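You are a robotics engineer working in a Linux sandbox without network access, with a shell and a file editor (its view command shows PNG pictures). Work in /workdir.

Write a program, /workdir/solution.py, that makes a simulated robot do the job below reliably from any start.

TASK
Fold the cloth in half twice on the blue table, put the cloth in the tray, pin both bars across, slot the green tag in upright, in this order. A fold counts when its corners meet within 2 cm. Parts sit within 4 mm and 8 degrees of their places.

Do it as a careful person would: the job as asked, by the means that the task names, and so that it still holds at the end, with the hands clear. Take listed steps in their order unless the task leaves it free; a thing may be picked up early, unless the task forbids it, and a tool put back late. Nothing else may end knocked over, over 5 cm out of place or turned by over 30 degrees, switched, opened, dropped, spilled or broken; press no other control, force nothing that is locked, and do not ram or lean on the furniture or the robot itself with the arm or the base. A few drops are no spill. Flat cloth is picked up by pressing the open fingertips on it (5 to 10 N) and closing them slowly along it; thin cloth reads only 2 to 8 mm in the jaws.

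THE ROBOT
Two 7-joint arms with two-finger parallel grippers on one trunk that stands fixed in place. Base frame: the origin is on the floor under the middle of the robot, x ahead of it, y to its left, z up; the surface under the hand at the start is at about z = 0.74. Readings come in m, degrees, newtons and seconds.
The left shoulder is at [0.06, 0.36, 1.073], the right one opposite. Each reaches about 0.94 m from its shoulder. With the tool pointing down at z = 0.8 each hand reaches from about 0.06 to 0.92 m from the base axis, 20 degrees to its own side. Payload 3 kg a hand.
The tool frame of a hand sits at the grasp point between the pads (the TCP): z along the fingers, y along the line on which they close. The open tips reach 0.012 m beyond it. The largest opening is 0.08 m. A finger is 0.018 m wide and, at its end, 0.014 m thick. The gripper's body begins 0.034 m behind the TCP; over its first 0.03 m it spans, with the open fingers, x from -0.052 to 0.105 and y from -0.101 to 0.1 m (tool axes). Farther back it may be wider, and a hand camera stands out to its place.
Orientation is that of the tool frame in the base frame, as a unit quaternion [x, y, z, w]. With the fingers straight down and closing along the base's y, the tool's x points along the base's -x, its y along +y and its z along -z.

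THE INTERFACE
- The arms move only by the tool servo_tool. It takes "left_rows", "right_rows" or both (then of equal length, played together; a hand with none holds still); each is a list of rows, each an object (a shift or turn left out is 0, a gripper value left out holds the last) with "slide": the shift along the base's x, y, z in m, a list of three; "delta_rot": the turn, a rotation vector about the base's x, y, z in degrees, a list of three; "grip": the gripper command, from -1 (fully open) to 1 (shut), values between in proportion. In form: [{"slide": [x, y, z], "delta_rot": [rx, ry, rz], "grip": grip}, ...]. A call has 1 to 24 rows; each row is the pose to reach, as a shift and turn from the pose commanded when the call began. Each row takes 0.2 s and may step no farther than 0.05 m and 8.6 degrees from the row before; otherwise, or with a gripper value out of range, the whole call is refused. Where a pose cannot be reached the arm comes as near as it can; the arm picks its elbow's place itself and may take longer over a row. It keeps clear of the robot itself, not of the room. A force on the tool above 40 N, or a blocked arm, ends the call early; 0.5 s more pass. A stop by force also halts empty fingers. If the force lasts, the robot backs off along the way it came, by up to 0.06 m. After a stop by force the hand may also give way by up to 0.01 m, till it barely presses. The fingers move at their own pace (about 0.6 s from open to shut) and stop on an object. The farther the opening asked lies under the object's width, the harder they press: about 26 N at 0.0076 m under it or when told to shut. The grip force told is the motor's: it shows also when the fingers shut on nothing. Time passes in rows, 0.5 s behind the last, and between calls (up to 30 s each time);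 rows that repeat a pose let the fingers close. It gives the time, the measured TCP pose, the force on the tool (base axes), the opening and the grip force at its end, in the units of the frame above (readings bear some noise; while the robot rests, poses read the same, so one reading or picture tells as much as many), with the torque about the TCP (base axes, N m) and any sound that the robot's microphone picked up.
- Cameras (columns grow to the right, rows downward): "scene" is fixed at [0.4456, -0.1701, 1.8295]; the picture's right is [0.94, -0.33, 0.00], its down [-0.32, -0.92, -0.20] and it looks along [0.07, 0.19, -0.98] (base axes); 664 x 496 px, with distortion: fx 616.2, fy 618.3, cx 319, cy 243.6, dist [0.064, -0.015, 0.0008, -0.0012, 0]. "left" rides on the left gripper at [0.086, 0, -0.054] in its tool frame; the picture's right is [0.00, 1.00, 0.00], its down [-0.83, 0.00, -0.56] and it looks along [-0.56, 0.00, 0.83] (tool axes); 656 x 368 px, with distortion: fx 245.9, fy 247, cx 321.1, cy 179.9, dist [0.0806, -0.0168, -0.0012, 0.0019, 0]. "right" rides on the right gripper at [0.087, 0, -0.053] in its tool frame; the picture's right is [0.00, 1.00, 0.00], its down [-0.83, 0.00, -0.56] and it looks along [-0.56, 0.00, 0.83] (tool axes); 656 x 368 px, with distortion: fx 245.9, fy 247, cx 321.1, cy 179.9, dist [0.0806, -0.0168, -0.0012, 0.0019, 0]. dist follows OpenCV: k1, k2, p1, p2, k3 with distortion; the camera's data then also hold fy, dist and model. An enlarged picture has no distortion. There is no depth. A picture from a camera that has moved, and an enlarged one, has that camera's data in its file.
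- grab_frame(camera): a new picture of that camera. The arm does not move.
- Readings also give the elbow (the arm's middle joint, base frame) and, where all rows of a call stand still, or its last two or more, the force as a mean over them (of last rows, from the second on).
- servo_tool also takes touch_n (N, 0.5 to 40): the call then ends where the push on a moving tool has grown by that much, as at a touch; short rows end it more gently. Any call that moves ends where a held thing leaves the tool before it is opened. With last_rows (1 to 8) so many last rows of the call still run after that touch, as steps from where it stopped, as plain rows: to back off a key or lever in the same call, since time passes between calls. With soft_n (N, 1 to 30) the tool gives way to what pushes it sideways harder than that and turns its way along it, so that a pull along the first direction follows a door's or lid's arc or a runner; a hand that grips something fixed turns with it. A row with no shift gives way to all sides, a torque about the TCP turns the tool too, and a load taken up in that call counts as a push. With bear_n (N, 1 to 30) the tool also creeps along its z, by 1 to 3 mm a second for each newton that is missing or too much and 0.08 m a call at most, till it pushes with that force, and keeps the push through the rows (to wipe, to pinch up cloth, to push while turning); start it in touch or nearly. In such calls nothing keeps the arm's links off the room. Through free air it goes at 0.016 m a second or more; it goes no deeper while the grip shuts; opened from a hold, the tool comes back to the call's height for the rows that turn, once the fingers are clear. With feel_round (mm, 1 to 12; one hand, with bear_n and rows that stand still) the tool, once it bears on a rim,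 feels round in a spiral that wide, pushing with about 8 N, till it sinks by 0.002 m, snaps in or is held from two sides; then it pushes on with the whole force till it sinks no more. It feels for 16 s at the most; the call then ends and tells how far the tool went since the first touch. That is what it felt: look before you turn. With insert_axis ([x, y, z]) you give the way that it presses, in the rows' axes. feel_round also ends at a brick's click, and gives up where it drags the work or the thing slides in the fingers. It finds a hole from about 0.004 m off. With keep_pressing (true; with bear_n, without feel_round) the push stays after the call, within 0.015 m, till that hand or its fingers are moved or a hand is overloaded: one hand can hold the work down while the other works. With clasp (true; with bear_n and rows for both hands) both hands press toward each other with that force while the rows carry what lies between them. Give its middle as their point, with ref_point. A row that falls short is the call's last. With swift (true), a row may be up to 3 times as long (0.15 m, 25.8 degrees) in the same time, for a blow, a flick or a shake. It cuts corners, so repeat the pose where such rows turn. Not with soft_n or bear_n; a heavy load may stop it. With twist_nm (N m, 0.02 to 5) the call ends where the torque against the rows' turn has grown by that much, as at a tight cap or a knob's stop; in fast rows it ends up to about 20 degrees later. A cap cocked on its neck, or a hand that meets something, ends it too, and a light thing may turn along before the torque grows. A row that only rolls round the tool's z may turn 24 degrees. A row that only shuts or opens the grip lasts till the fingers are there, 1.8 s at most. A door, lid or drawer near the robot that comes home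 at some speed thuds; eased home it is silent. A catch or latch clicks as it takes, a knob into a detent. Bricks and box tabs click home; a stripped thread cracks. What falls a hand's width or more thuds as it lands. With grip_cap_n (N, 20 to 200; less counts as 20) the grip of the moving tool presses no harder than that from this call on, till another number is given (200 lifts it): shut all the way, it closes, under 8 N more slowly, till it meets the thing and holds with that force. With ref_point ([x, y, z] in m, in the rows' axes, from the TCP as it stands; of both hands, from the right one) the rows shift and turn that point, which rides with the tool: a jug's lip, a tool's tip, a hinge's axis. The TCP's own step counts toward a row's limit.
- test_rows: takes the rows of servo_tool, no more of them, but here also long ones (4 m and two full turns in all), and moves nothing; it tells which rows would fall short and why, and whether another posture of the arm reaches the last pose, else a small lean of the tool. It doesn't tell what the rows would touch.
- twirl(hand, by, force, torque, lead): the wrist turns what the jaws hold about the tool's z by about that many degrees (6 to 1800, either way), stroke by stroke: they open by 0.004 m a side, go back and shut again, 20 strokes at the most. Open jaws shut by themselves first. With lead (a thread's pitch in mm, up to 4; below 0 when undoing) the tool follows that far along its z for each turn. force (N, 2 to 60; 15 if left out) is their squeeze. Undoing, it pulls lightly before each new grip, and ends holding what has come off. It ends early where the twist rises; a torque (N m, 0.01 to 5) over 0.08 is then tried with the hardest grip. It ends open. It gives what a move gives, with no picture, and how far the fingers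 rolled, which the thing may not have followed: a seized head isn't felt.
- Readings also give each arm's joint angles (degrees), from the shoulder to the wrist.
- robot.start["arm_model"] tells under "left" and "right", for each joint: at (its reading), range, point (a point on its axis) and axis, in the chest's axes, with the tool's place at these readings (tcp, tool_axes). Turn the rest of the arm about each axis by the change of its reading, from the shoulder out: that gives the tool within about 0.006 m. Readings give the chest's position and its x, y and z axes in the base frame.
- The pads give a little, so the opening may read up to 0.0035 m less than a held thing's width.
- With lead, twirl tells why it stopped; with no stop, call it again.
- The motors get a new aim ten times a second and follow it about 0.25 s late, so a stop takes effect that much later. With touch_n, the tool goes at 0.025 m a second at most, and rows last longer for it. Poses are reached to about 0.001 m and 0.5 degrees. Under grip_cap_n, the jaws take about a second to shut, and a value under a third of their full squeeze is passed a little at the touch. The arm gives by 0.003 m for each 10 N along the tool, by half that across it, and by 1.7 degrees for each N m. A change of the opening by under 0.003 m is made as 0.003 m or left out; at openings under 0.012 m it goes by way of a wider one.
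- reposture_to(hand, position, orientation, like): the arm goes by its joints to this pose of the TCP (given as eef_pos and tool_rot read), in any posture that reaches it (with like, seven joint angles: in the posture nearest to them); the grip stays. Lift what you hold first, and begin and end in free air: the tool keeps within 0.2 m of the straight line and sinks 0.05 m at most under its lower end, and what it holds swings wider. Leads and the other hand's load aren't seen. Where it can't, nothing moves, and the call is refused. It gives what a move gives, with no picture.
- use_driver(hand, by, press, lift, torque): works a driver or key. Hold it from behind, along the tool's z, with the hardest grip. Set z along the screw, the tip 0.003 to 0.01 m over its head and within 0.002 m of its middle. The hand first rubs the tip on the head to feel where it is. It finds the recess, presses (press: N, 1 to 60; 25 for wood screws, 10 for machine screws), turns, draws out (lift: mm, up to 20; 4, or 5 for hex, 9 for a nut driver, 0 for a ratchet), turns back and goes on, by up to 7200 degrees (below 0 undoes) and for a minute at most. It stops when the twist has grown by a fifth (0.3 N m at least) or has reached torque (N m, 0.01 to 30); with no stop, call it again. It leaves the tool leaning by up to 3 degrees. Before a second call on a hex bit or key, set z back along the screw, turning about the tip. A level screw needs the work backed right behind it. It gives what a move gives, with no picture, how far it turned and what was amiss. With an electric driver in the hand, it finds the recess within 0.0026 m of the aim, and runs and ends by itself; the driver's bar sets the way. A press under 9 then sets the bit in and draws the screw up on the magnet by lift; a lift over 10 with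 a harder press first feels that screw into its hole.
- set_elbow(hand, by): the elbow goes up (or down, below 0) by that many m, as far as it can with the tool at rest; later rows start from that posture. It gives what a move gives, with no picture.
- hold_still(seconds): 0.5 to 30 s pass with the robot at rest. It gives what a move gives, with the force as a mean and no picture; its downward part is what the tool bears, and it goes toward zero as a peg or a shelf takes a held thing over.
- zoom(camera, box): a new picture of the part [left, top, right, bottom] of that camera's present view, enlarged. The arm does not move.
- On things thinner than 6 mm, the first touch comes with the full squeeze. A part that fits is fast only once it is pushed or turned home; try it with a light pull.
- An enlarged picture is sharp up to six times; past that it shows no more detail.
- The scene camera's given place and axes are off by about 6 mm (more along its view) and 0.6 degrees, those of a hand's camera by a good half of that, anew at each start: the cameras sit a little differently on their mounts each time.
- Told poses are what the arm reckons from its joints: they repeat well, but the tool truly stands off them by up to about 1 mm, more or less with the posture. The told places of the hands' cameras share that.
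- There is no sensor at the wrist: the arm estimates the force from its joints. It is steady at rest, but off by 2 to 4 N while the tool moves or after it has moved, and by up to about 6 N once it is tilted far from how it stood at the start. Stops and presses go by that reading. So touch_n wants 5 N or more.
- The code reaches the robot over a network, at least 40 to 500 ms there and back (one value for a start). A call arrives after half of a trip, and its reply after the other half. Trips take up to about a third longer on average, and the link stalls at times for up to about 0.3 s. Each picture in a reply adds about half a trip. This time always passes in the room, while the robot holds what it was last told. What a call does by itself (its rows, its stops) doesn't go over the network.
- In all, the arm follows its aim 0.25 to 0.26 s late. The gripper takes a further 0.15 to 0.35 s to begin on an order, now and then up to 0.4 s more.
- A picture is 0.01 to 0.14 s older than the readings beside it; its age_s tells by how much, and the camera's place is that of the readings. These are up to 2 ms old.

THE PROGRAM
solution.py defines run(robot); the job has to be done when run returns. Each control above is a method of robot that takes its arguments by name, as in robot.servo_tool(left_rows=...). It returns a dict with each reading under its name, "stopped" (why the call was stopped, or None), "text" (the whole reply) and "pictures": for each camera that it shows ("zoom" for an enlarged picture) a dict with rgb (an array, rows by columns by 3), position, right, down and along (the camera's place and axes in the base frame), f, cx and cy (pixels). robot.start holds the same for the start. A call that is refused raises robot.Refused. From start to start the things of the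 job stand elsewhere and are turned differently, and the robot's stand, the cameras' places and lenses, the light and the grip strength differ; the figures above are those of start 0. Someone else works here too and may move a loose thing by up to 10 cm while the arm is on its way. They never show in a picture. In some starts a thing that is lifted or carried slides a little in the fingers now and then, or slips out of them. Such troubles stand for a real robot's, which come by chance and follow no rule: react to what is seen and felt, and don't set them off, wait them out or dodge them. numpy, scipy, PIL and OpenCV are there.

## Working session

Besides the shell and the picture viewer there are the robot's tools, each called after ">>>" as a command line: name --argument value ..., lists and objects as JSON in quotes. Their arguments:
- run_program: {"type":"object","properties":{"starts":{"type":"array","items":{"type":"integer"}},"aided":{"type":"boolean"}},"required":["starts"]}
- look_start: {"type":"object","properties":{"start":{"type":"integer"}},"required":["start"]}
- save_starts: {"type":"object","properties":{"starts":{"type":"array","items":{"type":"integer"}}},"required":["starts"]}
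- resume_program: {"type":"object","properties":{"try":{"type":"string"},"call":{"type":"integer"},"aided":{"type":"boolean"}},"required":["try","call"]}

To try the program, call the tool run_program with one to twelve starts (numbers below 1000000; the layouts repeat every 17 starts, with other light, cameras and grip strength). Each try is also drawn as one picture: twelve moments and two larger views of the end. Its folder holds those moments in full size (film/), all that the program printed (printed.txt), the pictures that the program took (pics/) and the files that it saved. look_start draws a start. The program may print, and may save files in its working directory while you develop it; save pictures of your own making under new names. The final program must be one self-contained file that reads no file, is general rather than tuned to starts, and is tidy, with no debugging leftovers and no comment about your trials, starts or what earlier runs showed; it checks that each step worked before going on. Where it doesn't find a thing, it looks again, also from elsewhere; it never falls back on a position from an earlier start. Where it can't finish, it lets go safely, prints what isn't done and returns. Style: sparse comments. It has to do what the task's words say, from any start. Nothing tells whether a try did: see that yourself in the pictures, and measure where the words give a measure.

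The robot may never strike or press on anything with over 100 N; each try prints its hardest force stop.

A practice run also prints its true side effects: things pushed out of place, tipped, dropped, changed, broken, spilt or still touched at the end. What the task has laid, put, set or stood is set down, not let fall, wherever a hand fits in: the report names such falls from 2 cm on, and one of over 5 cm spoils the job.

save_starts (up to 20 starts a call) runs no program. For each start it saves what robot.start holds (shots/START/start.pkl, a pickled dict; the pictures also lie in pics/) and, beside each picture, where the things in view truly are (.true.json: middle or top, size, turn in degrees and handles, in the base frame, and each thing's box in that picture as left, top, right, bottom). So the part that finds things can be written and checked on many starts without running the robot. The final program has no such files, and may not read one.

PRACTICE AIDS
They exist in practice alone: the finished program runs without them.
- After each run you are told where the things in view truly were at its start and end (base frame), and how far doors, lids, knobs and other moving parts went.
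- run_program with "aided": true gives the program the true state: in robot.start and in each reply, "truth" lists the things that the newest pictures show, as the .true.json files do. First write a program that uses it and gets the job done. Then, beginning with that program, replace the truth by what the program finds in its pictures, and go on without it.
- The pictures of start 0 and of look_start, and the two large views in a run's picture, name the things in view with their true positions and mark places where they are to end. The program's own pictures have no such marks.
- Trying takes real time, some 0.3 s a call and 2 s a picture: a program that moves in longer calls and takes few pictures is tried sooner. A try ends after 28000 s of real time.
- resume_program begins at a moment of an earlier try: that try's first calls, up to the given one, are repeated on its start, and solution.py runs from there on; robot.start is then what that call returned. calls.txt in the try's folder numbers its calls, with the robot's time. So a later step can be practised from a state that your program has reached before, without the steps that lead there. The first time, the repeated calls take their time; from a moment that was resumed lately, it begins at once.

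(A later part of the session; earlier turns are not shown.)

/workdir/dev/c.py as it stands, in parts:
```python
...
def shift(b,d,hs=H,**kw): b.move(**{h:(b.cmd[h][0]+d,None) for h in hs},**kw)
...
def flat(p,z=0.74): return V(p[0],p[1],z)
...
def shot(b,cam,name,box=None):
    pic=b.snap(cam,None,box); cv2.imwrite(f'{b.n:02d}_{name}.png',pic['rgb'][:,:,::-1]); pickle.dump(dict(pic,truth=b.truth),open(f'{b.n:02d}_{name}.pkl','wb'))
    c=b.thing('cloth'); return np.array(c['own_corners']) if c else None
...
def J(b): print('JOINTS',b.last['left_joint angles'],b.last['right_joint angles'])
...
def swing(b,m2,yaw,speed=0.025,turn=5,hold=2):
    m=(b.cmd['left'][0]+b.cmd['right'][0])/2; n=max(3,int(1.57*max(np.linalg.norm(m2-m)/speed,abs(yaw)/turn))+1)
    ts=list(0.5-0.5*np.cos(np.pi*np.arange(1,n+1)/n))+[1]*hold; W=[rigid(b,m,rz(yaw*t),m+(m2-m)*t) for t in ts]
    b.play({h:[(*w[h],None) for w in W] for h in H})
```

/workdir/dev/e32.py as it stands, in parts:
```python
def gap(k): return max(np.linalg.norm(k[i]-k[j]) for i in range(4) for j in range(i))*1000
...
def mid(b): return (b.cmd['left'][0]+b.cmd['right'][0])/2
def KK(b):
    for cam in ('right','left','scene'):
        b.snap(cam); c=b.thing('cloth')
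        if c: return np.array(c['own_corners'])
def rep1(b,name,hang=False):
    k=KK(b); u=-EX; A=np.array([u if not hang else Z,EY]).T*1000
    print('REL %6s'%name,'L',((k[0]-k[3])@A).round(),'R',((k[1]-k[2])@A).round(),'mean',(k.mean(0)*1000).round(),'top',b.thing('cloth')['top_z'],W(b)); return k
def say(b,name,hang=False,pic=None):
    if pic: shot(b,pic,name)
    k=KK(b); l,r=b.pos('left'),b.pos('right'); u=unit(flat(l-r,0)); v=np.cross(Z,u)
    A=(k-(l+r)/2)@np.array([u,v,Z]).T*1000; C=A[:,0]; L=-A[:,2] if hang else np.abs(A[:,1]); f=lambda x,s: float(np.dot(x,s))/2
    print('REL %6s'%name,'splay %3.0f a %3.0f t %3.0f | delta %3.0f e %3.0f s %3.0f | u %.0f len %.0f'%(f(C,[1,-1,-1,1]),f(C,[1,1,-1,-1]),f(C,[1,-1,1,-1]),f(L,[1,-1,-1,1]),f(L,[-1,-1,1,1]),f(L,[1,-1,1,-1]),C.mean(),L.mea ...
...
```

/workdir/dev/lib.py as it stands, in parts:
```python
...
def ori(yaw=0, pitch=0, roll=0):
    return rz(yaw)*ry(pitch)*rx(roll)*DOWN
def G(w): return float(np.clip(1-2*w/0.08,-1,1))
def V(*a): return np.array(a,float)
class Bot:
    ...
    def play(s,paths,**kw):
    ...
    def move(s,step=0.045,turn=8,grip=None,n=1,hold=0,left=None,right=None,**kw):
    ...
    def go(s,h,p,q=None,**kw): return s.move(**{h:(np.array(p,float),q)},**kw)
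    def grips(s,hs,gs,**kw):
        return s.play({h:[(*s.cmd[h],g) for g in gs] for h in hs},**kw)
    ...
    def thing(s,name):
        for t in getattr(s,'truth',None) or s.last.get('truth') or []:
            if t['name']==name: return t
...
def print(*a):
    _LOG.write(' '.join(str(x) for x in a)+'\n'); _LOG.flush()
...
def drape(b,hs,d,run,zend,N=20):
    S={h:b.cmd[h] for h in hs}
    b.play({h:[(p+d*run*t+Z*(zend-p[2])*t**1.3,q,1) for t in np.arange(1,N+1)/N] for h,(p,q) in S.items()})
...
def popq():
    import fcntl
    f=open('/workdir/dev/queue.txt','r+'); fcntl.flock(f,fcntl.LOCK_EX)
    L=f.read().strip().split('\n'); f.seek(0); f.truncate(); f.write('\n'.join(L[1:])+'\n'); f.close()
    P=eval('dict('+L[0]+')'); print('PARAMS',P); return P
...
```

```bash
cd /workdir; ls; ls dev; cat dev/lib.py; cat dev/c.py; cat dev/e32.py
```

```text
dev
geo.py
last.sh
mk.sh
mont.py
pics
res.sh
runs
shots
solution.py
start0
view
c.py
e1.py
e10.py
e11.py
e12.py
e13.py
e14.py
e15.py
e16.py
e17.py
e18.py
e19.py
e2.py
e20.py
e21.py
e22.py
e23.py
e24.py
e25.py
e26.py
e27.py
e28.py
e29.py
e3.py
e30.py
e31.py
e32.py
e4.py
e5.py
e6.py
e7.py
e8.py
e9.py
f.py
lay.py
lib.py
p1.py
queue.txt
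import numpy as np, cv2, pickle, time
from scipy.spatial.transform import Rotation as R, Slerp
np.set_printoptions(precision=4,suppress=True,linewidth=160)
DOWN = R.from_quat([0,1,0,0])
def rx(a): return R.from_euler('x',a,degrees=True)
def ry(a): return R.from_euler('y',a,degrees=True)
def rz(a): return R.from_euler('z',a,degrees=True)
def ori(yaw=0, pitch=0, roll=0):
    return rz(yaw)*ry(pitch)*rx(roll)*DOWN
def G(w): return float(np.clip(1-2*w/0.08,-1,1))
def V(*a): return np.array(a,float)
class Bot:
    def __init__(s, robot):
        s.r=robot; s.last=robot.start; s.n=0
        s.cmd={h:(s.pos(h),s.rot(h)) for h in('left','right')}
    def pos(s,h): return np.array(s.last[h+'_eef_pos'])
    def rot(s,h): return R.from_quat(s.last[h+'_tool_rot'])
    def force(s,h): return np.array(s.last[h+'_wrist_force'])
    def width(s,h): return s.last[h+'_grip_width']
    def sync(s,h): s.cmd[h]=(s.pos(h),s.rot(h))
    def state(s,h): return f"{h[0]} p={s.pos(h)} c={s.cmd[h][0]} F={s.force(h)} w={s.width(h)} gf={s.last[h+'_grip_force']}"
    def play(s,paths,**kw):
        n=len(next(iter(paths.values())))
        for a in range(0,n,24):
            args={}
            for h,path in paths.items():
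                p0,q0=s.cmd[h]; rows=[]
                for p,q,g in path[a:a+24]:
                    row=dict(slide=[float(v) for v in p-p0],delta_rot=[float(v) for v in (q*q0.inv()).as_rotvec(degrees=True)])
                    if g is not None: row['grip']=g
                    rows.append(row)
                args[h+'_rows']=rows
            s.last=s.r.servo_tool(**args,**kw)
            for h,path in paths.items():
                s.cmd[h]=path[a:a+24][-1][:2]
                if s.last['stopped'] or 'bear_n' in kw or 'out of reach' in s.last['text']: s.sync(h)
            print(f"t={s.last['time_s']}",' | '.join(s.state(h) for h in paths),(s.last['stopped'] or '')[:90])
            extra=[l for l in s.last['text'].split('\n') if not l.startswith(('time_s','left_','right_','chest','left joints','right joints','stopped','stops so far'))]
            if extra: print('   >>',extra)
            if s.last['stopped']: break
        return s.last
    def move(s,step=0.045,turn=8,grip=None,n=1,hold=0,left=None,right=None,**kw):
        tg={h:t for h,t in(('left',left),('right',right)) if t is not None}
        for h,(p,q) in tg.items():
            p0,q0=s.cmd[h]
            if q is None: q=q0
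            n=max(n,int(np.ceil(np.linalg.norm(p-p0)/step)),int(np.ceil(np.degrees((q*q0.inv()).magnitude())/turn)))
        paths={}
        for h,(p,q) in tg.items():
            p0,q0=s.cmd[h]
            if q is None: q=q0
            w=(q*q0.inv()).as_rotvec()
            paths[h]=[(p0+(np.array(p)-p0)*t,R.from_rotvec(w*t)*q0,grip) for t in list(np.arange(1,n+1)/n)+[1]*hold]
        return s.play(paths,**kw)
    def go(s,h,p,q=None,**kw): return s.move(**{h:(np.array(p,float),q)},**kw)
    def grips(s,hs,gs,**kw):
        return s.play({h:[(*s.cmd[h],g) for g in gs] for h in hs},**kw)
    def snap(s,cam,name=None,box=None):
        r=s.r.zoom(camera=cam,box=[int(b) for b in box]) if box is not None else s.r.grab_frame(camera=cam)
        pic=r['pictures']['zoom' if box is not None else cam]
        s.truth=r.get('truth'); s.n+=1
        if name:
            cv2.imwrite(f'{s.n:02d}_{name}.png',pic['rgb'][:,:,::-1]); pickle.dump(dict(pic,truth=s.truth),open(f'{s.n:02d}_{name}.pkl','wb'))
            c=s.thing('cloth')
            if c: print(name,'cloth',c['own_corners'],'top',c['top_z'],'open',c['lies_open'],'ctr',c['centre'])
        return pic
    def thing(s,name):
        for t in getattr(s,'truth',None) or s.last.get('truth') or []:
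            if t['name']==name: return t
    def scene(s,name,c,half=0.25):
        cam=s.r.start['pictures']['scene'] if 'scene' in s.r.start.get('pictures',{}) else s.__dict__.setdefault('sc',None) or s.snap('scene')
        s.sc=cam
        q=(np.array(c)-cam['position'])@np.array([cam['right'],cam['down'],cam['along']]).T
        u,v=cam['cx']+cam['f']*q[0]/q[2],cam['cy']+cam['f']*q[1]/q[2]; r=cam['f']*half/q[2]
        return s.snap('scene',name,[max(0,u-r*1.2),max(0,v-r*.9),min(664,u+r*1.2),min(496,v+r*.9)])
    def pinch(s,h,w0,force=7,rows=10):
        s.go(h,s.cmd[h][0]-V(0,0,0.03),step=0.004,touch_n=5)
        s.grips([h],[G(w0)]*3+[G(w0*(1-(i+1)/rows)) for i in range(rows)]+[1]*3,bear_n=force)
def unit(v): return v/np.linalg.norm(v)
Z=V(0,0,1)
def corners(b):
    c=np.array(b.thing('cloth')['own_corners']); c[:,2]=0.74
    m=c.mean(0); out={}
    for p in c: out[('n' if p[0]<m[0] else 'f')+('l' if p[1]>m[1] else 'r')]=p
    return out
_LOG=open('log.txt','w')
def print(*a):
    _LOG.write(' '.join(str(x) for x in a)+'\n'); _LOG.flush()
def pinch(b,T,w0=0.04,force=5,n=8):
    b.move(**{h:(p+Z*0.08,q) for h,(p,q) in T.items()},grip=G(w0))
    b.move(**{h:(p+Z*0.026,q) for h,(p,q) in T.items()},step=0.02)
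    for h in T: b.go(h,b.cmd[h][0]-V(0,0,0.018),step=0.002,touch_n=5)
    b.play({h:[(b.cmd[h][0],b.cmd[h][1],G(w0))]*3+[(b.cmd[h][0],b.cmd[h][1],G(w0*max(0,1-(i+1)/n))) for i in range(n+2)] for h in T},bear_n=force)
def drape(b,hs,d,run,zend,N=20):
    S={h:b.cmd[h] for h in hs}
    b.play({h:[(p+d*run*t+Z*(zend-p[2])*t**1.3,q,1) for t in np.arange(1,N+1)/N] for h,(p,q) in S.items()})
def gaps(b):
    c=np.array(b.thing('cloth')['own_corners'])
    print('GAPS',[f'{i}{j}:{np.linalg.norm(c[i]-c[j])*1000:.0f}' for i in range(4) for j in range(i)])
def park(b): b.move(left=(V(0.45,0.5,1.0),ori()),right=(V(0.45,-0.55,1.0),ori()))
def popq():
    import fcntl
    f=open('/workdir/dev/queue.txt','r+'); fcntl.flock(f,fcntl.LOCK_EX)
    L=f.read().strip().split('\n'); f.seek(0); f.truncate(); f.write('\n'.join(L[1:])+'\n'); f.close()
    P=eval('dict('+L[0]+')'); print('PARAMS',P); return P
def rel(b,name,o,cam="left",save=True):
    pic=b.snap(cam,None); cv2.imwrite(f"{b.n:02d}_{name}.png",pic["rgb"][:,:,::-1])
    c=b.thing('cloth')
    if c is None: print('REL',name,'unseen'); return
    k=np.array(c['own_corners']); g=max(np.linalg.norm(k[i]-k[j]) for i in range(4) for j in range(i))
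    print('REL',name,((k-o)*1000).round().astype(int).tolist(),'top',c['top_z'],'maxgap %.0f'%(g*1000))
H=('left','right'); EX=V(1,0,0); EY=V(0,1,0)
def ease(b,T,speed=0.03,turn=5,hold=0,grip=None,**kw):
    n=2
    for h,(p,q) in T.items():
        p0,q0=b.cmd[h]; q=q0 if q is None else q
        n=max(n,int(np.ceil(1.57*np.linalg.norm(p-p0)/speed)),int(np.ceil(1.57*np.degrees((q*q0.inv()).magnitude())/turn)))
    ts=list(0.5-0.5*np.cos(np.pi*np.arange(1,n+1)/n))+[1]*hold; paths={}
    for h,(p,q) in T.items():
        p0,q0=b.cmd[h]; q=q0 if q is None else q; w=(q*q0.inv()).as_rotvec()
        paths[h]=[(p0+(p-p0)*t,R.from_rotvec(w*t)*q0,grip) for t in ts]
    return b.play(paths,**kw)
def shift(b,d,hs=H,**kw): b.move(**{h:(b.cmd[h][0]+d,None) for h in hs},**kw)
def bars(b): return sorted([t for t in b.truth if t['name']=='keeper bar'],key=lambda t:t['centre'][0])
def dirv(a): return V(np.cos(np.radians(a)),np.sin(np.radians(a)),0)
def ang(v): return float(np.degrees(np.arctan2(v[1],v[0])))
def flat(p,z=0.74): return V(p[0],p[1],z)
def K(b,cam='scene'):
    b.snap(cam); return np.array(b.thing('cloth')['own_corners'])
def score(b,name,u,d,cam='scene'):
    k=K(b,cam); c=b.thing('cloth'); g=max(np.linalg.norm(k[i]-k[j]) for i in range(4) for j in range(i))
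    A=(k-k.mean(0))@np.array([u,-d,Z]).T*1000; o=(k.mean(0)-b.cmd['right'][0])@np.array([u,-d,Z]).T*1000
    print('REL',name,A.round().astype(int).tolist(),'splay %.1f delta %.1f'%tuple(((A[0]+A[3]-A[1]-A[2])/2)[[0,2 if 'hang' in name else 1]]),'from tcp',o.round(),'top',c['top_z'],'ctr',c['centre'],'GAP %.0f'%(g*1000))
def pairs(name,k,o): print('REL',name,((k-o)*1000).round().astype(int).tolist(),'L',((k[0]-k[3])*1000).round(),'R',((k[1]-k[2])*1000).round())
def carry(b,mid,yaw,**kw):
    m=(b.cmd['left'][0]+b.cmd['right'][0])/2; r=rz(yaw-ang(b.cmd['left'][0]-b.cmd['right'][0])+90)
    ease(b,{h:(mid+r.apply(b.cmd[h][0]-m),r*b.cmd[h][1]) for h in H},**kw)

def origin(b): return flat([t for t in b.truth if t['name']=='tray' and 'top' in t][0]['top'],0)-V(0.545,0.215,0)
def first(b,g,O):
    k=K(b); c=k*V(1,1,0)+Z*0.74
    L=(c[0]+c[3])/2; Rr=(c[1]+c[2])/2; ey=unit(L-Rr); yaw=ang(ey)-90
    T={'left':(L-ey*0.03,ori(yaw-90,5)),'right':(Rr+ey*0.03,ori(yaw+90,5))}
    b.move(**{h:(p+Z*0.15,q) for h,(p,q) in T.items()},grip=G(0.04))
    b.move(**{h:(p+Z*0.022,q) for h,(p,q) in T.items()},step=0.03)
    for h in T: b.go(h,b.cmd[h][0]-V(0,0,0.014),step=0.002,touch_n=5)
    b.play({h:[(*b.cmd[h],G(0.04))]*3+[(*b.cmd[h],G(0.04*max(0,1-(i+1)/8))) for i in range(10)] for h in T},bear_n=5,grip_cap_n=40)
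    shift(b,Z*0.13,step=0.012)
    u=dirv(30); swing(b,O+V(0.515,-0.135,0.88)-u*0.095,30-yaw,speed=0.02,turn=3)
    drape(b,H,u,0.15,0.76)
    b.grips(H,[G(0.04)]*2); shift(b,Z*0.1,step=0.025); J(b)
    k=K(b,'left'); pairs('fold1',rz(-30).apply(k-k.mean(0)),0); return k
def shot(b,cam,name,box=None):
    pic=b.snap(cam,None,box); cv2.imwrite(f'{b.n:02d}_{name}.png',pic['rgb'][:,:,::-1]); pickle.dump(dict(pic,truth=b.truth),open(f'{b.n:02d}_{name}.pkl','wb'))
    c=b.thing('cloth'); return np.array(c['own_corners']) if c else None
def trows(b,way):
    args={}
    for h in H:
        p0,q0=b.cmd[h]
        args[h+'_rows']=[dict(slide=[float(v) for v in w[h][0]-p0],delta_rot=[float(v) for v in (w[h][1]*q0.inv()).as_rotvec(degrees=True)]) for w in way]
    return b.r.test_rows(**args)['text']
def pair(m,yaw,s,pl,pr,z):
    u=dirv(yaw); return {'left':(flat(m+u*s/2,z),ori(yaw-180,pl)),'right':(flat(m-u*s/2,z),ori(yaw,pr))}
def J(b): print('JOINTS',b.last['left_joint angles'],b.last['right_joint angles'])
def repost(b,h,p,yaw,pitch=0):
    sg=1 if h=='left' else -1; az=-sg*ang(p-V(0.06,0.36*sg,0))
    like=[az,10,0,115,0,55,az+sg*yaw]
    b.last=b.r.reposture_to(hand=h,position=[float(v) for v in p],orientation=[float(v) for v in ori(yaw,pitch).as_quat()],like=like)
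    b.cmd[h]=(p,ori(yaw,pitch)); J(b)
def press2(b,T,w0,F,n=10,cap=40,z=0.764):
    b.move(**{h:(flat(p,0.81),q) for h,(p,q) in T.items()},grip=G(w0))
    b.move(**{h:(flat(p,z if h=='right' else z+0.002),q) for h,(p,q) in T.items()},step=0.02)
    for h in T: b.go(h,b.cmd[h][0]-V(0,0,0.018),step=0.002,touch_n=5)
    b.play({h:[(*b.cmd[h],G(w0))]*3+[(*b.cmd[h],G(w0*max(0,1-(i+1)/n))) for i in range(n+2)] for h in T},bear_n=F,grip_cap_n=cap)
def rep(b,name,u,d,cam='right',box=None):
    k=shot(b,cam,name,box)
    if k is None: k=K(b,'scene')
    g=max(np.linalg.norm(k[i]-k[j]) for i in range(4) for j in range(i))
    A=(k-k.mean(0))@np.array([u,-d,Z]).T*1000; L=A[:,1] if 'hang' not in name else -A[:,2]
    print('REL',name,A.round().astype(int).tolist(),'splay %.0f delta %.0f e %.0f'%((A[0]+A[3]-A[1]-A[2])[0]/2,(L[0]+L[3]-L[1]-L[2])/2,(L[2]+L[3]-L[0]-L[1])/2),'ctr',(k.mean(0)*1000).round(),'top',b.thing('cloth')['top_z'],'w',b.width('left'),b.width('right'),'GAP %.0f'%(g*1000))
def rigid(b,m,r,m2): return {h:(m2+r.apply(b.cmd[h][0]-m),r*b.cmd[h][1]) for h in H}
def swing(b,m2,yaw,speed=0.025,turn=5,hold=2):
    m=(b.cmd['left'][0]+b.cmd['right'][0])/2; n=max(3,int(1.57*max(np.linalg.norm(m2-m)/speed,abs(yaw)/turn))+1)
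    ts=list(0.5-0.5*np.cos(np.pi*np.arange(1,n+1)/n))+[1]*hold; W=[rigid(b,m,rz(yaw*t),m+(m2-m)*t) for t in ts]
    b.play({h:[(*w[h],None) for w in W] for h in H})
def gap(k): return max(np.linalg.norm(k[i]-k[j]) for i in range(4) for j in range(i))*1000
def W(b): return 'w %.1f %.1f'%(b.width('left')*1000,b.width('right')*1000)
def mid(b): return (b.cmd['left'][0]+b.cmd['right'][0])/2
def KK(b):
    for cam in ('right','left','scene'):
        b.snap(cam); c=b.thing('cloth')
        if c: return np.array(c['own_corners'])
def rep1(b,name,hang=False):
    k=KK(b); u=-EX; A=np.array([u if not hang else Z,EY]).T*1000
    print('REL %6s'%name,'L',((k[0]-k[3])@A).round(),'R',((k[1]-k[2])@A).round(),'mean',(k.mean(0)*1000).round(),'top',b.thing('cloth')['top_z'],W(b)); return k
def say(b,name,hang=False,pic=None):
    if pic: shot(b,pic,name)
    k=KK(b); l,r=b.pos('left'),b.pos('right'); u=unit(flat(l-r,0)); v=np.cross(Z,u)
    A=(k-(l+r)/2)@np.array([u,v,Z]).T*1000; C=A[:,0]; L=-A[:,2] if hang else np.abs(A[:,1]); f=lambda x,s: float(np.dot(x,s))/2
    print('REL %6s'%name,'splay %3.0f a %3.0f t %3.0f | delta %3.0f e %3.0f s %3.0f | u %.0f len %.0f'%(f(C,[1,-1,-1,1]),f(C,[1,1,-1,-1]),f(C,[1,-1,1,-1]),f(L,[1,-1,-1,1]),f(L,[-1,-1,1,1]),f(L,[1,-1,1,-1]),C.mean(),L.mean()),'flare %.0f'%f(A[:,1],[1,-1,-1,1]) if hang else 'GAP %.0f'%gap(k),W(b),'top',b.thing('cloth')['top_z']); return k
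def path(b,pts,step=0.012,hs=H):
    m=mid(b); pts=np.array([m]+[V(x,m[1],z) for x,z in pts]); s=np.r_[0,np.cumsum(np.linalg.norm(np.diff(pts,axis=0),axis=1))]
    n=int(np.ceil(s[-1]/step)); P=[V(*[np.interp(t,s,pts[:,i]) for i in range(3)]) for t in np.arange(1,n+1)/n*s[-1]]
    b.play({h:[(b.cmd[h][0]+p-m,b.cmd[h][1],None) for p in P] for h in hs})
def fold1(b,g,O):
    k=K(b); c=k*V(1,1,0)+Z*0.74; w0=0.04; n=8
    L=(c[0]+c[3])/2; Rr=(c[1]+c[2])/2; ey=unit(L-Rr); yaw=ang(ey)-90; ex=dirv(yaw); i=g('in1',0.03)
    T={'left':(L-ey*i+ex*g('oL',0),ori(yaw-90,5)),'right':(Rr+ey*i+ex*g('oR',0),ori(yaw+90,5))}
    b.move(**{h:(p+Z*0.15,q) for h,(p,q) in T.items()},grip=G(w0))
    b.move(**{h:(p+Z*0.022,q) for h,(p,q) in T.items()},step=0.03)
    for h in T: b.go(h,b.cmd[h][0]-V(0,0,0.014),step=0.002,touch_n=5)
    b.play({h:[(*b.cmd[h],G(w0))]*3+[(*b.cmd[h],G(w0*max(0,1-(i+1)/n))) for i in range(n+2)] for h in T},bear_n=5,grip_cap_n=40)
    shift(b,Z*0.13,step=0.012)
    swing(b,O+V(0.69,-0.13,0.88),-yaw,speed=0.02,turn=3); rep1(b,'hang1',True)
    drape(b,H,-EX,0.15,0.76); T=dict(b.cmd)
    b.grips(H,[G(0.04)]*2); shift(b,Z*0.1,step=0.025); rep1(b,'fold1'); shot(b,'right','fold1')
    return T
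def take(b,h,p,q):
    b.go(h,flat(p,0.85),q,grip=G(0.05)); b.go(h,flat(p,0.7545),step=0.025); b.grips([h],[1],grip_cap_n=200)
def setrod(b,g,O):
    b.move(left=(O+V(0.5,0.2,0.95),None)); h='right'
    for _ in range(3):
        b.go(h,O+V(0.66,-0.2,0.95),ori(90),grip=G(0.05)); b.snap(h)
        t=min(bars(b),key=lambda t:t['centre'][0]); yaw=t['yaw']%180
        take(b,h,V(*t['centre']),ori(yaw)); b.go(h,b.cmd[h][0]+Z*0.05,step=0.02)
        e=O+V(g('xr',0.405),-0.13,0.7545)
        if not b.last['stopped']: b.go(h,e+Z*0.05,ori(0),step=0.03)
        if b.width(h)>0.015: break
        print('REL slipped'); b.go(h,b.cmd[h][0]+Z*0.05)
    b.go(h,e+Z*0.0005,step=0.015); b.grips([h],[G(0.05)]); b.go(h,e+Z*0.1); b.snap(h)
    t=min(bars(b),key=lambda t:t['centre'][0]); print('REL rod',t['centre'],t['yaw']); return V(*t['centre']),t['yaw']
def relay(b,g,O,T,rod):
    T={h:(flat(p+EX*g('ox',0.005),g('zt',0.7555)),q) for h,(p,q) in T.items()}
    b.move(**{h:(p+Z*0.08,q) for h,(p,q) in T.items()},grip=G(0.05)); k=KK(b)
    b.move(**{h:(p,q) for h,(p,q) in T.items()},step=0.02)
    b.grips(H,[G(0.05*(1-i/6)) for i in range(7)],grip_cap_n=40); rep1(b,'tube'); shot(b,'right','tube')
    b.play({h:[(p+EX*0.10*t+Z*0.125*(1-(1-t)**1.3),q,1) for t in np.arange(1,13)/12] for h,(p,q) in b.cmd.items()})
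    y=rod[1]+g('dy',0)+mid(b)[1]-k[:,1].mean()
    swing(b,V(O[0]+0.515,y,0.885),g('dyaw',0),speed=0.02); rep1(b,'hang1',True)
    drape(b,H,-EX,0.15,0.762)
    b.grips(H,[G(0.04)]*2); shift(b,Z*0.1,step=0.025); k=rep1(b,'over'); shot(b,'right','over'); return k
def rodfold(b,g,O,rod,yaw):
    u=dirv((yaw+90)%180-90); yaw=ang(u)
    T={'left':(flat(rod+u*0.11,0.7545),ori(yaw-180)),'right':(flat(rod-u*0.10,0.7545),ori(yaw))}
    b.move(left=(flat(rod+u*0.11+EY*0.1,0.9),ori(yaw-130)),right=(T['right'][0]+Z*0.12,T['right'][1]),grip=G(0.045))
    b.move(**{h:(p+Z*0.08,q) for h,(p,q) in T.items()}); b.move(**T,step=0.02); b.grips(H,[1],grip_cap_n=200); say(b,'held'); J(b)
    shift(b,Z*0.19,step=0.012,hold=2); say(b,'hang',True,'right')
    e=O[0]+0.36
    swing(b,V(e-0.05,O[1]-0.08,0.945),90-yaw); J(b)
    path(b,[(e-0.05,0.86),(e+0.02,0.83),(e+0.08,0.79),(e+0.14,0.77),(e+0.21,0.762)]); say(b,'table',pic='right')
    if not g('tray',1): return
    path(b,[(e+0.17,0.84),(e+0.11,0.91),(e+0.06,0.95),(e+0.05,0.985)],0.016)
    swing(b,V(e+0.01,O[1]+0.215,0.985),0); say(b,'hang2',True)
    path(b,[(e+0.01,0.935),(e+0.07,0.91),(e+0.12,0.87),(e+0.17,0.82),(e+0.21,0.80),(e+0.26,0.794)]); say(b,'tray',pic='right')
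    b.grips(['left'],[G(0.05)]); b.go('left',b.cmd['left'][0]+V(-0.02,0,0.1))
    b.go('right',b.cmd['right'][0]-EY*0.21,step=0.012); b.go('left',O+V(0.53,0.3,0.93)); shot(b,'left','out')
    k=KK(b); print('REL out',((k-k.mean(0))*1000).round().tolist(),b.thing('cloth')['centre'],b.thing('cloth')['top_z'],'GAP %.0f'%gap(k))
def run(robot):
    b=Bot(robot); P=popq(); g=P.get
    park(b); b.snap('scene'); O=origin(b)
    T=fold1(b,g,O); rod,yaw=setrod(b,g,O); relay(b,g,O,T,rod); rodfold(b,g,O,rod,yaw)
```

```bash
cd /workdir; cat geo.py; cat mk.sh res.sh last.sh; cat mont.py; cat dev/lay.py; ls runs | tail -10; df -h . | tail -1
```

```text
import numpy as np, cv2, pickle, json
def load(p):
    if p.endswith('.pkl'): return pickle.load(open(p,'rb'))
    d=json.load(open(p[:-4]+'.json')); d={k:(np.array(v) if isinstance(v,list) else v) for k,v in d.items()}
    d['rgb']=cv2.imread(p)[:,:,::-1].copy(); return d
def axes(c): return np.array([c['right'],c['down'],c['along']],float)
def project(c,P):
    q=(np.asarray(P,float)-c['position'])@axes(c).T
    x,y=q[...,0]/q[...,2],q[...,1]/q[...,2]
    if c.get('dist') is not None:
        k1,k2,p1,p2,k3=c['dist']; r=x*x+y*y; g=1+r*(k1+r*(k2+r*k3))
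        x,y=x*g+2*p1*x*y+p2*(r+2*x*x), y*g+p1*(r+2*y*y)+2*p2*x*y
    return np.stack([c['cx']+c['f']*x,c['cy']+c.get('fy',c['f'])*y],-1)
def ray(c,uv):
    uv=np.asarray(uv,float)
    K=np.array([[c['f'],0,c['cx']],[0,c.get('fy',c['f']),c['cy']],[0,0,1]])
    d=np.array(c.get('dist',[0]*5),float)
    n=cv2.undistortPointsIter(uv.reshape(-1,1,2),K,d,None,None,(3,50,1e-9)).reshape(uv.shape)
    return np.concatenate([n,np.ones(n.shape[:-1]+(1,))],-1)@axes(c)
def unproject(c,uv,z):
    d=ray(c,uv); return c['position']+d*((z-c['position'][2])/d[...,2])[...,None]
def top(c,x0,x1,y0,y1,z,res,grid=0.01):
    xs=np.arange(x1,x0,-res); ys=np.arange(y1,y0,-res)
    X,Y=np.meshgrid(xs,ys,indexing='ij')
    uv=project(c,np.stack([X,Y,np.full_like(X,z)],-1)).astype(np.float32)
    im=cv2.remap(np.ascontiguousarray(c['rgb'][:,:,::-1]),uv[...,0],uv[...,1],cv2.INTER_CUBIC)
    if grid:
        for x in np.arange(np.ceil(x0/grid)*grid,x1,grid):
            r=int(round((x1-x)/res)); cv2.line(im,(0,r),(12,r),(0,0,255),1); cv2.putText(im,f'{x:.2f}',(12,r+4),0,0.35,(0,0,255))
            for y in np.arange(np.ceil(y0/grid)*grid,y1,grid):
                cv2.circle(im,(int(round((y1-y)/res)),r),1,(0,0,255),-1)
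        for y in np.arange(np.ceil(y0/grid)*grid,y1,grid):
            r=int(round((y1-y)/res)); cv2.putText(im,f'{y:.2f}',(r-12,12),0,0.35,(0,0,255))
    return im
def tri(obs):
    A=np.zeros((3,3));b=np.zeros(3)
    for c,uv in obs:
        d=ray(c,uv);d/=np.linalg.norm(d);M=np.eye(3)-np.outer(d,d);A+=M;b+=M@c['position']
    return np.linalg.solve(A,b)
#!/bin/bash
cd /workdir; cat dev/lib.py "$@" > solution.py
#!/bin/bash
for d in $(ls -d /workdir/runs/* | tail -${1:-1}); do echo $d; grep -E "${2:-PARAMS|REL|real}" $d/log.txt | cut -c1-220; done
#!/bin/bash
# usage: last.sh cols [glob] [run]
d=$(ls -d /workdir/runs/${3}* | tail -1); echo $d; cd $d
python3 /workdir/mont.py /workdir/view/a.png ${1:-3} ${2:-[0-9]*.png}
import sys,cv2,numpy as np,os
out=sys.argv[1]; cols=int(sys.argv[2]); fs=sys.argv[3:]
W=int(os.environ.get('W',1600))//cols
ims=[cv2.imread(f) for f in fs]
ims=[cv2.resize(i,(W,i.shape[0]*W//i.shape[1]),interpolation=cv2.INTER_AREA) for i in ims]
rows=[]
for k in range(0,len(ims),cols):
    H=max(i.shape[0] for i in ims[k:k+cols]); row=np.zeros((H,W*cols,3),np.uint8)
    for j,(f,i) in enumerate(zip(fs[k:k+cols],ims[k:k+cols])):
        row[:i.shape[0],j*W:(j+1)*W]=i
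        cv2.putText(row,f[-34:-4],(j*W+4,14),0,0.45,(0,0,255),1)
    rows.append(row)
cv2.imwrite(out,np.vstack(rows))
import pickle,json,numpy as np
def truth(n):
    out={}
    for cam in('scene','left','right'):
        T=json.load(open(f'shots/{n}/pics/000_{cam}.true.json')); T=T if isinstance(T,list) else T['things']
        for t in T: out[(t['name'],tuple(t.get('centre',t.get('top'))))]=t
    return list(out.values())
if __name__=='__main__':
  for n in range(17):
    T=truth(n); O=np.array([t for t in T if t['name']=='tray' and 'top' in t][0]['top'])-[0.545,0.215,0.744]
    s=f'{n} O={O[:2].round(2)} '
    c=np.array([t for t in T if t['name']=='cloth'][0]['own_corners'])-O
    s+=f'cloth x {c[:,0].min():.3f}-{c[:,0].max():.3f} y {c[:,1].min():.3f}..{c[:,1].max():.3f} '
    for t in sorted([t for t in T if t['name']=='keeper bar'],key=lambda t:t['centre'][0]):
        u=np.array([np.cos(np.radians(t['yaw'])),np.sin(np.radians(t['yaw']))]); u*=np.sign(u[1]); c=(np.array(t['centre'])-O)[:2]
        s+=f' | {(c-u*0.125).round(3)} {(c+u*0.125).round(3)}'
    print(s)
043_start17
044_start17
045_start17
046_start17
047_start17
048_start17
049_start17
050_start17
051_start0
051_start2
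/dev/vda        252G  2.3G   79G   3% /
```

```bash
cd /workdir; sed -n 25,60p runs/051_start0/calls.txt | cut -c1-150; grep -E "REL|PARAMS" runs/051_start0/log.txt | cut -c1-200
python3 - <<'E'
s=open('dev/e32.py').read()
i=s.index('def relay'); 
head=s[:i]
open('dev/h.py','w').write(head)
E
cat > dev/e33.py <<'E'
def relay2(b,g,O,rod):
    k=KK(b); sd=g('sd',1)
    y=rod[1]+g('dy',0)+mid(b)[1]-k[:,1].mean()
    swing(b,V(O[0]+(0.365 if sd>0 else 0.515),y,0.885),g('dyaw',0),speed=0.02); rep1(b,'hang1',True)
    drape(b,H,sd*EX,0.15,0.762)
    b.grips(H,[G(0.04)]*2); shift(b,Z*0.1,step=0.025); k=rep1(b,'over'); shot(b,'right','over'); return k
def lay(b,d,run,zend,pw=1.3,N=20):
    S=dict(b.cmd)
    b.play({h:[(p+d*run*t+Z*(zend-p[2])*t**pw,q,None) for t in np.arange(1,N+1)/N] for h,(p,q) in S.items()})
def grab(b,g,rod):
    u=EX; zc=g('zc',0.757)
    T={'left':(flat(rod+u*g('xl',0.03),zc),ori(-180)),'right':(flat(rod-u*0.11,0.7555),ori(0))}
    b.move(left=(flat(T['left'][0]+EY*0.1+EX*0.03,0.88),ori(-135)),right=(flat(T['right'][0]-EY*0.06,0.87),ori(30)),grip=G(0.045))
    b.move(**{h:(p+Z*0.07,q) for h,(p,q) in T.items()}); b.move(**T,step=0.02); b.grips(['right'],[1],grip_cap_n=200)
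    b.grips(['left'],[G(0.045-0.005*i) for i in range(1,5)]+[1],grip_cap_n=g('cap',40)); say(b,'held',pic='right')
def rodfold(b,g,O,rod):
    sd=g('sd',1); grab(b,g,rod)
    shift(b,Z*0.2,step=0.012,hold=2); say(b,'hang',True,'right')
    run=g('run',0.19); x0=O[0]+(0.635 if sd>0 else 0.445); d=-sd*EX
    swing(b,V(x0,O[1]-0.12,0.95),90); J(b); say(b,'hang',True)
    lay(b,d,run,0.786,g('pw',1.3)); say(b,'table',pic='right')
    if not g('tray',1): return
    shift(b,Z*(0.7595-b.cmd['right'][0][2]),step=0.01); say(b,'down',pic='right')
    b.grips(['left'],[G(0.045)]); b.go('left',b.cmd['left'][0]+Z*0.06); say(b,'free',pic='left')
    b.go('left',b.cmd['left'][0]-Z*0.06,step=0.02); b.grips(['left'],[G(0.045-0.005*i) for i in range(1,5)]+[1],grip_cap_n=g('cap',40)); say(b,'again')
    m=mid(b)
    b.play({h:[(p-d*0.15*t**1.3+Z*(0.985-p[2])*t,q,None) for t in np.arange(1,19)/18] for h,(p,q) in b.cmd.items()})
    k=KK(b)
    swing(b,V(x0,O[1]+0.215+mid(b)[1]-k[:,1].mean(),0.985),0); shift(b,Z*(0.954-0.985),step=0.01); say(b,'hang2',True)
    lay(b,d,run,0.79,g('pw',1.3)); say(b,'tray',pic='right')
    b.grips(['left'],[G(0.045)]); b.go('left',b.cmd['left'][0]+V(0,0.01,0.1))
    b.go('right',b.cmd['right'][0]-EY*0.24,step=0.012); b.go('left',O+V(0.53,0.3,0.93)); shot(b,'left','out')
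    k=KK(b); print('REL out',((k-k.mean(0))*1000).round().tolist(),b.thing('cloth')['centre'],b.thing('cloth')['top_z'],'GAP %.0f'%gap(k))
def run(robot):
    b=Bot(robot); P=popq(); g=P.get
    O=V(0,0,0); rod=V(0.406,-0.131,0.748)
    relay2(b,g,O,rod); rodfold(b,g,O,rod)
E
./mk.sh dev/c.py dev/h.py dev/e33.py; echo "sd=1,dy=0.013" > dev/queue.txt
```

```text
25 47.8 s servo_tool
26 49.1 s servo_tool
27 50.5 s servo_tool
28 50.7 s grab_frame
29 53.9 s servo_tool
30 54.1 s grab_frame
31 55.8 s servo_tool
32 64.2 s servo_tool
33 64.4 s grab_frame
34 64.7 s grab_frame
35 67.9 s servo_tool
36 71.3 s servo_tool
37 71.5 s grab_frame
38 76.3 s servo_tool
39 78.0 s servo_tool
40 79.6 s servo_tool
41 79.9 s grab_frame
42 80.3 s grab_frame
43 83.5 s servo_tool
44 85.7 s servo_tool
45 87.2 s servo_tool
46 88.5 s servo_tool
47 88.8 s grab_frame
48 93.2 s servo_tool
49 93.4 s grab_frame
50 93.8 s grab_frame
51 99.4 s servo_tool
52 101.5 s servo_tool
53 107.0 s servo_tool
54 109.2 s servo_tool
55 109.4 s grab_frame
56 109.8 s grab_frame
57 114.3 s servo_tool
58 119.2 s servo_tool
59 119.4 s grab_frame
60 125.1 s servo_tool
PARAMS {'tray': 1}
REL  hang1 L [-3. 11.] R [-2.  9.] mean [ 688. -130.  753.] top 0.881 w 2.5 2.3
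REL  fold1 L [-2.  9.] R [ 2. 10.] mean [ 656. -132.  742.] top 0.757 w 40.5 40.3
REL rod [0.406, -0.131, 0.748] 180.0
REL   tube L [-2. 11.] R [ 1. 10.] mean [ 647. -133.  742.] top 0.758 w 12.0 12.5
REL  hang1 L [-2. 13.] R [-3. 11.] mean [ 519. -128.  760.] top 0.888 w 2.5 2.3
REL   over L [ 2. 11.] R [ 3. 13.] mean [ 476. -129.  741.] top 0.768 w 39.5 40.3
REL   held splay   1 a  -2 t   0 | delta   5 e   1 s  12 | u 64 len 176 GAP 364 w 21.9 21.7 top 0.768
REL   hang splay   8 a  -9 t   1 | delta  -4 e  -6 s  12 | u 64 len 161 flare 49 w 21.9 21.7 top 0.954
REL  table splay  10 a -10 t   2 | delta  22 e  -3 s  11 | u 66 len 148 GAP 35 w 21.9 21.7 top 0.775
REL  hang2 splay   4 a  -9 t  -1 | delta -17 e  -4 s  13 | u 64 len 160 flare 44 w 21.9 21.7 top 0.997
REL   tray splay   8 a -16 t  -0 | delta  24 e   9 s  -8 | u 59 len 23 GAP 63 w 21.9 21.7 top 0.814
REL out [[-16.0, -5.0, 1.0], [23.0, -12.0, 2.0], [24.0, 4.0, -17.0], [-32.0, 13.0, 15.0]] [0.572, 0.22, 0.722] 0.796 GAP 65
```

>>> resume_program --try "051_start0" --call 35 --aided true

```text
start 0: the program ran to its end; ended at 156 s after 48 calls; force stops 0; side effects: ks bar is still touched; picture: runs/052_start0/film.png
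truly, at the start (base frame, m): cloth middle [0.53, -0.129, 0.741], its own corners [[0.395, 0.058, 0.741], [0.396, -0.302, 0.742], [0.656, -0.311, 0.741], [0.655, 0.049, 0.741]], 100% lying open; blue table top [0.649, 0.315, 0.74], turned -90.0 degrees; tray top [0.545, 0.215, 0.744], turned -90.0 degrees; keeper bar middle [0.703, -0.179, 0.748], turned -86.0 degrees; keeper bar middle [0.805, -0.166, 0.748], turned -99.0 degrees; green tag middle [0.705, 0.03, 0.78], turned -90.0 degrees; tray middle [0.539, 0.215, 0.767], turned -90.0 degrees; leaflet middle [0.843, 0.325, 0.873], turned -90.0 degrees; swatch pad middle [0.6, 0.415, 0.752], turned -180.0 degrees; binding roll middle [0.46, 0.415, 0.756], turned 90.0 degrees; red tag middle [0.765, 0.03, 0.78], turned -90.0 degrees; brown mailer right inner wall middle [0.52, 0.514, 0.741], turned to 0.0 degrees (shut 90.0, open 0.0); brown mailer right wall top middle [0.52, 0.545, 0.741], turned to 0.0 degrees (shut 90.0, open 0.0); brown mailer right back ear middle [0.612, 0.582, 0.741], turned to 0.0 degrees (shut 90.0, open 0.0); brown mailer right outer wall middle [0.52, 0.578, 0.741], turned to 0.0 degrees (shut 90.0, open 0.0)
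truly, at the end (base frame, m): cloth middle [0.472, 0.255, 0.765], its own corners [[0.526, 0.185, 0.745], [0.565, 0.205, 0.745], [0.538, 0.232, 0.746], [0.528, 0.211, 0.746]], 22% lying open; blue table top [0.649, 0.315, 0.74], turned -90.0 degrees; tray top [0.545, 0.215, 0.744], turned -90.0 degrees; keeper bar middle [0.445, -0.065, 0.782], turned -90.0 degrees; keeper bar middle [0.805, -0.166, 0.748], turned -99.0 degrees; green tag middle [0.705, 0.03, 0.78], turned -90.0 degrees; tray middle [0.539, 0.215, 0.767], turned -90.0 degrees; binding roll middle [0.46, 0.415, 0.756], turned 90.0 degrees; swatch pad middle [0.6, 0.415, 0.752], turned -180.0 degrees; brown mailer right inner wall middle [0.52, 0.514, 0.741], turned to 0.0 degrees (shut 90.0, open 0.0); brown mailer right wall top middle [0.52, 0.545, 0.741], turned to 0.0 degrees (shut 90.0, open 0.0); leaflet middle [0.843, 0.325, 0.873], turned -90.0 degrees; red tag middle [0.765, 0.03, 0.78], turned -90.0 degrees; label roll middle [0.89, -0.205, 0.76], turned 90.0 degrees
truly, parts that move: brown mailer right inner wall turns from 90 (shut) to 0 (open) degrees: 0 at the start, 0 to 0 on the way, 0 at the end; brown mailer right wall top turns from 90 (shut) to 0 (open) degrees: 0 at the start, 0 to 0 on the way, 0 at the end; brown mailer right back ear turns from 90 (shut) to 0 (open) degrees: 0 at the start, 0 to 0 on the way, 0 at the end; brown mailer right outer wall turns from 90 (shut) to 0 (open) degrees: 0 at the start, 0 to 0 on the way, 0 at the end; brown mailer back wall turns from 90 (shut) to 0 (open) degrees: -0 at the start, -0 to -0 on the way, -0 at the end; brown mailer right lid wing turns from 90 (shut) to 0 (open) degrees: 0 at the start, 0 to 0 on the way, 0 at the end
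```

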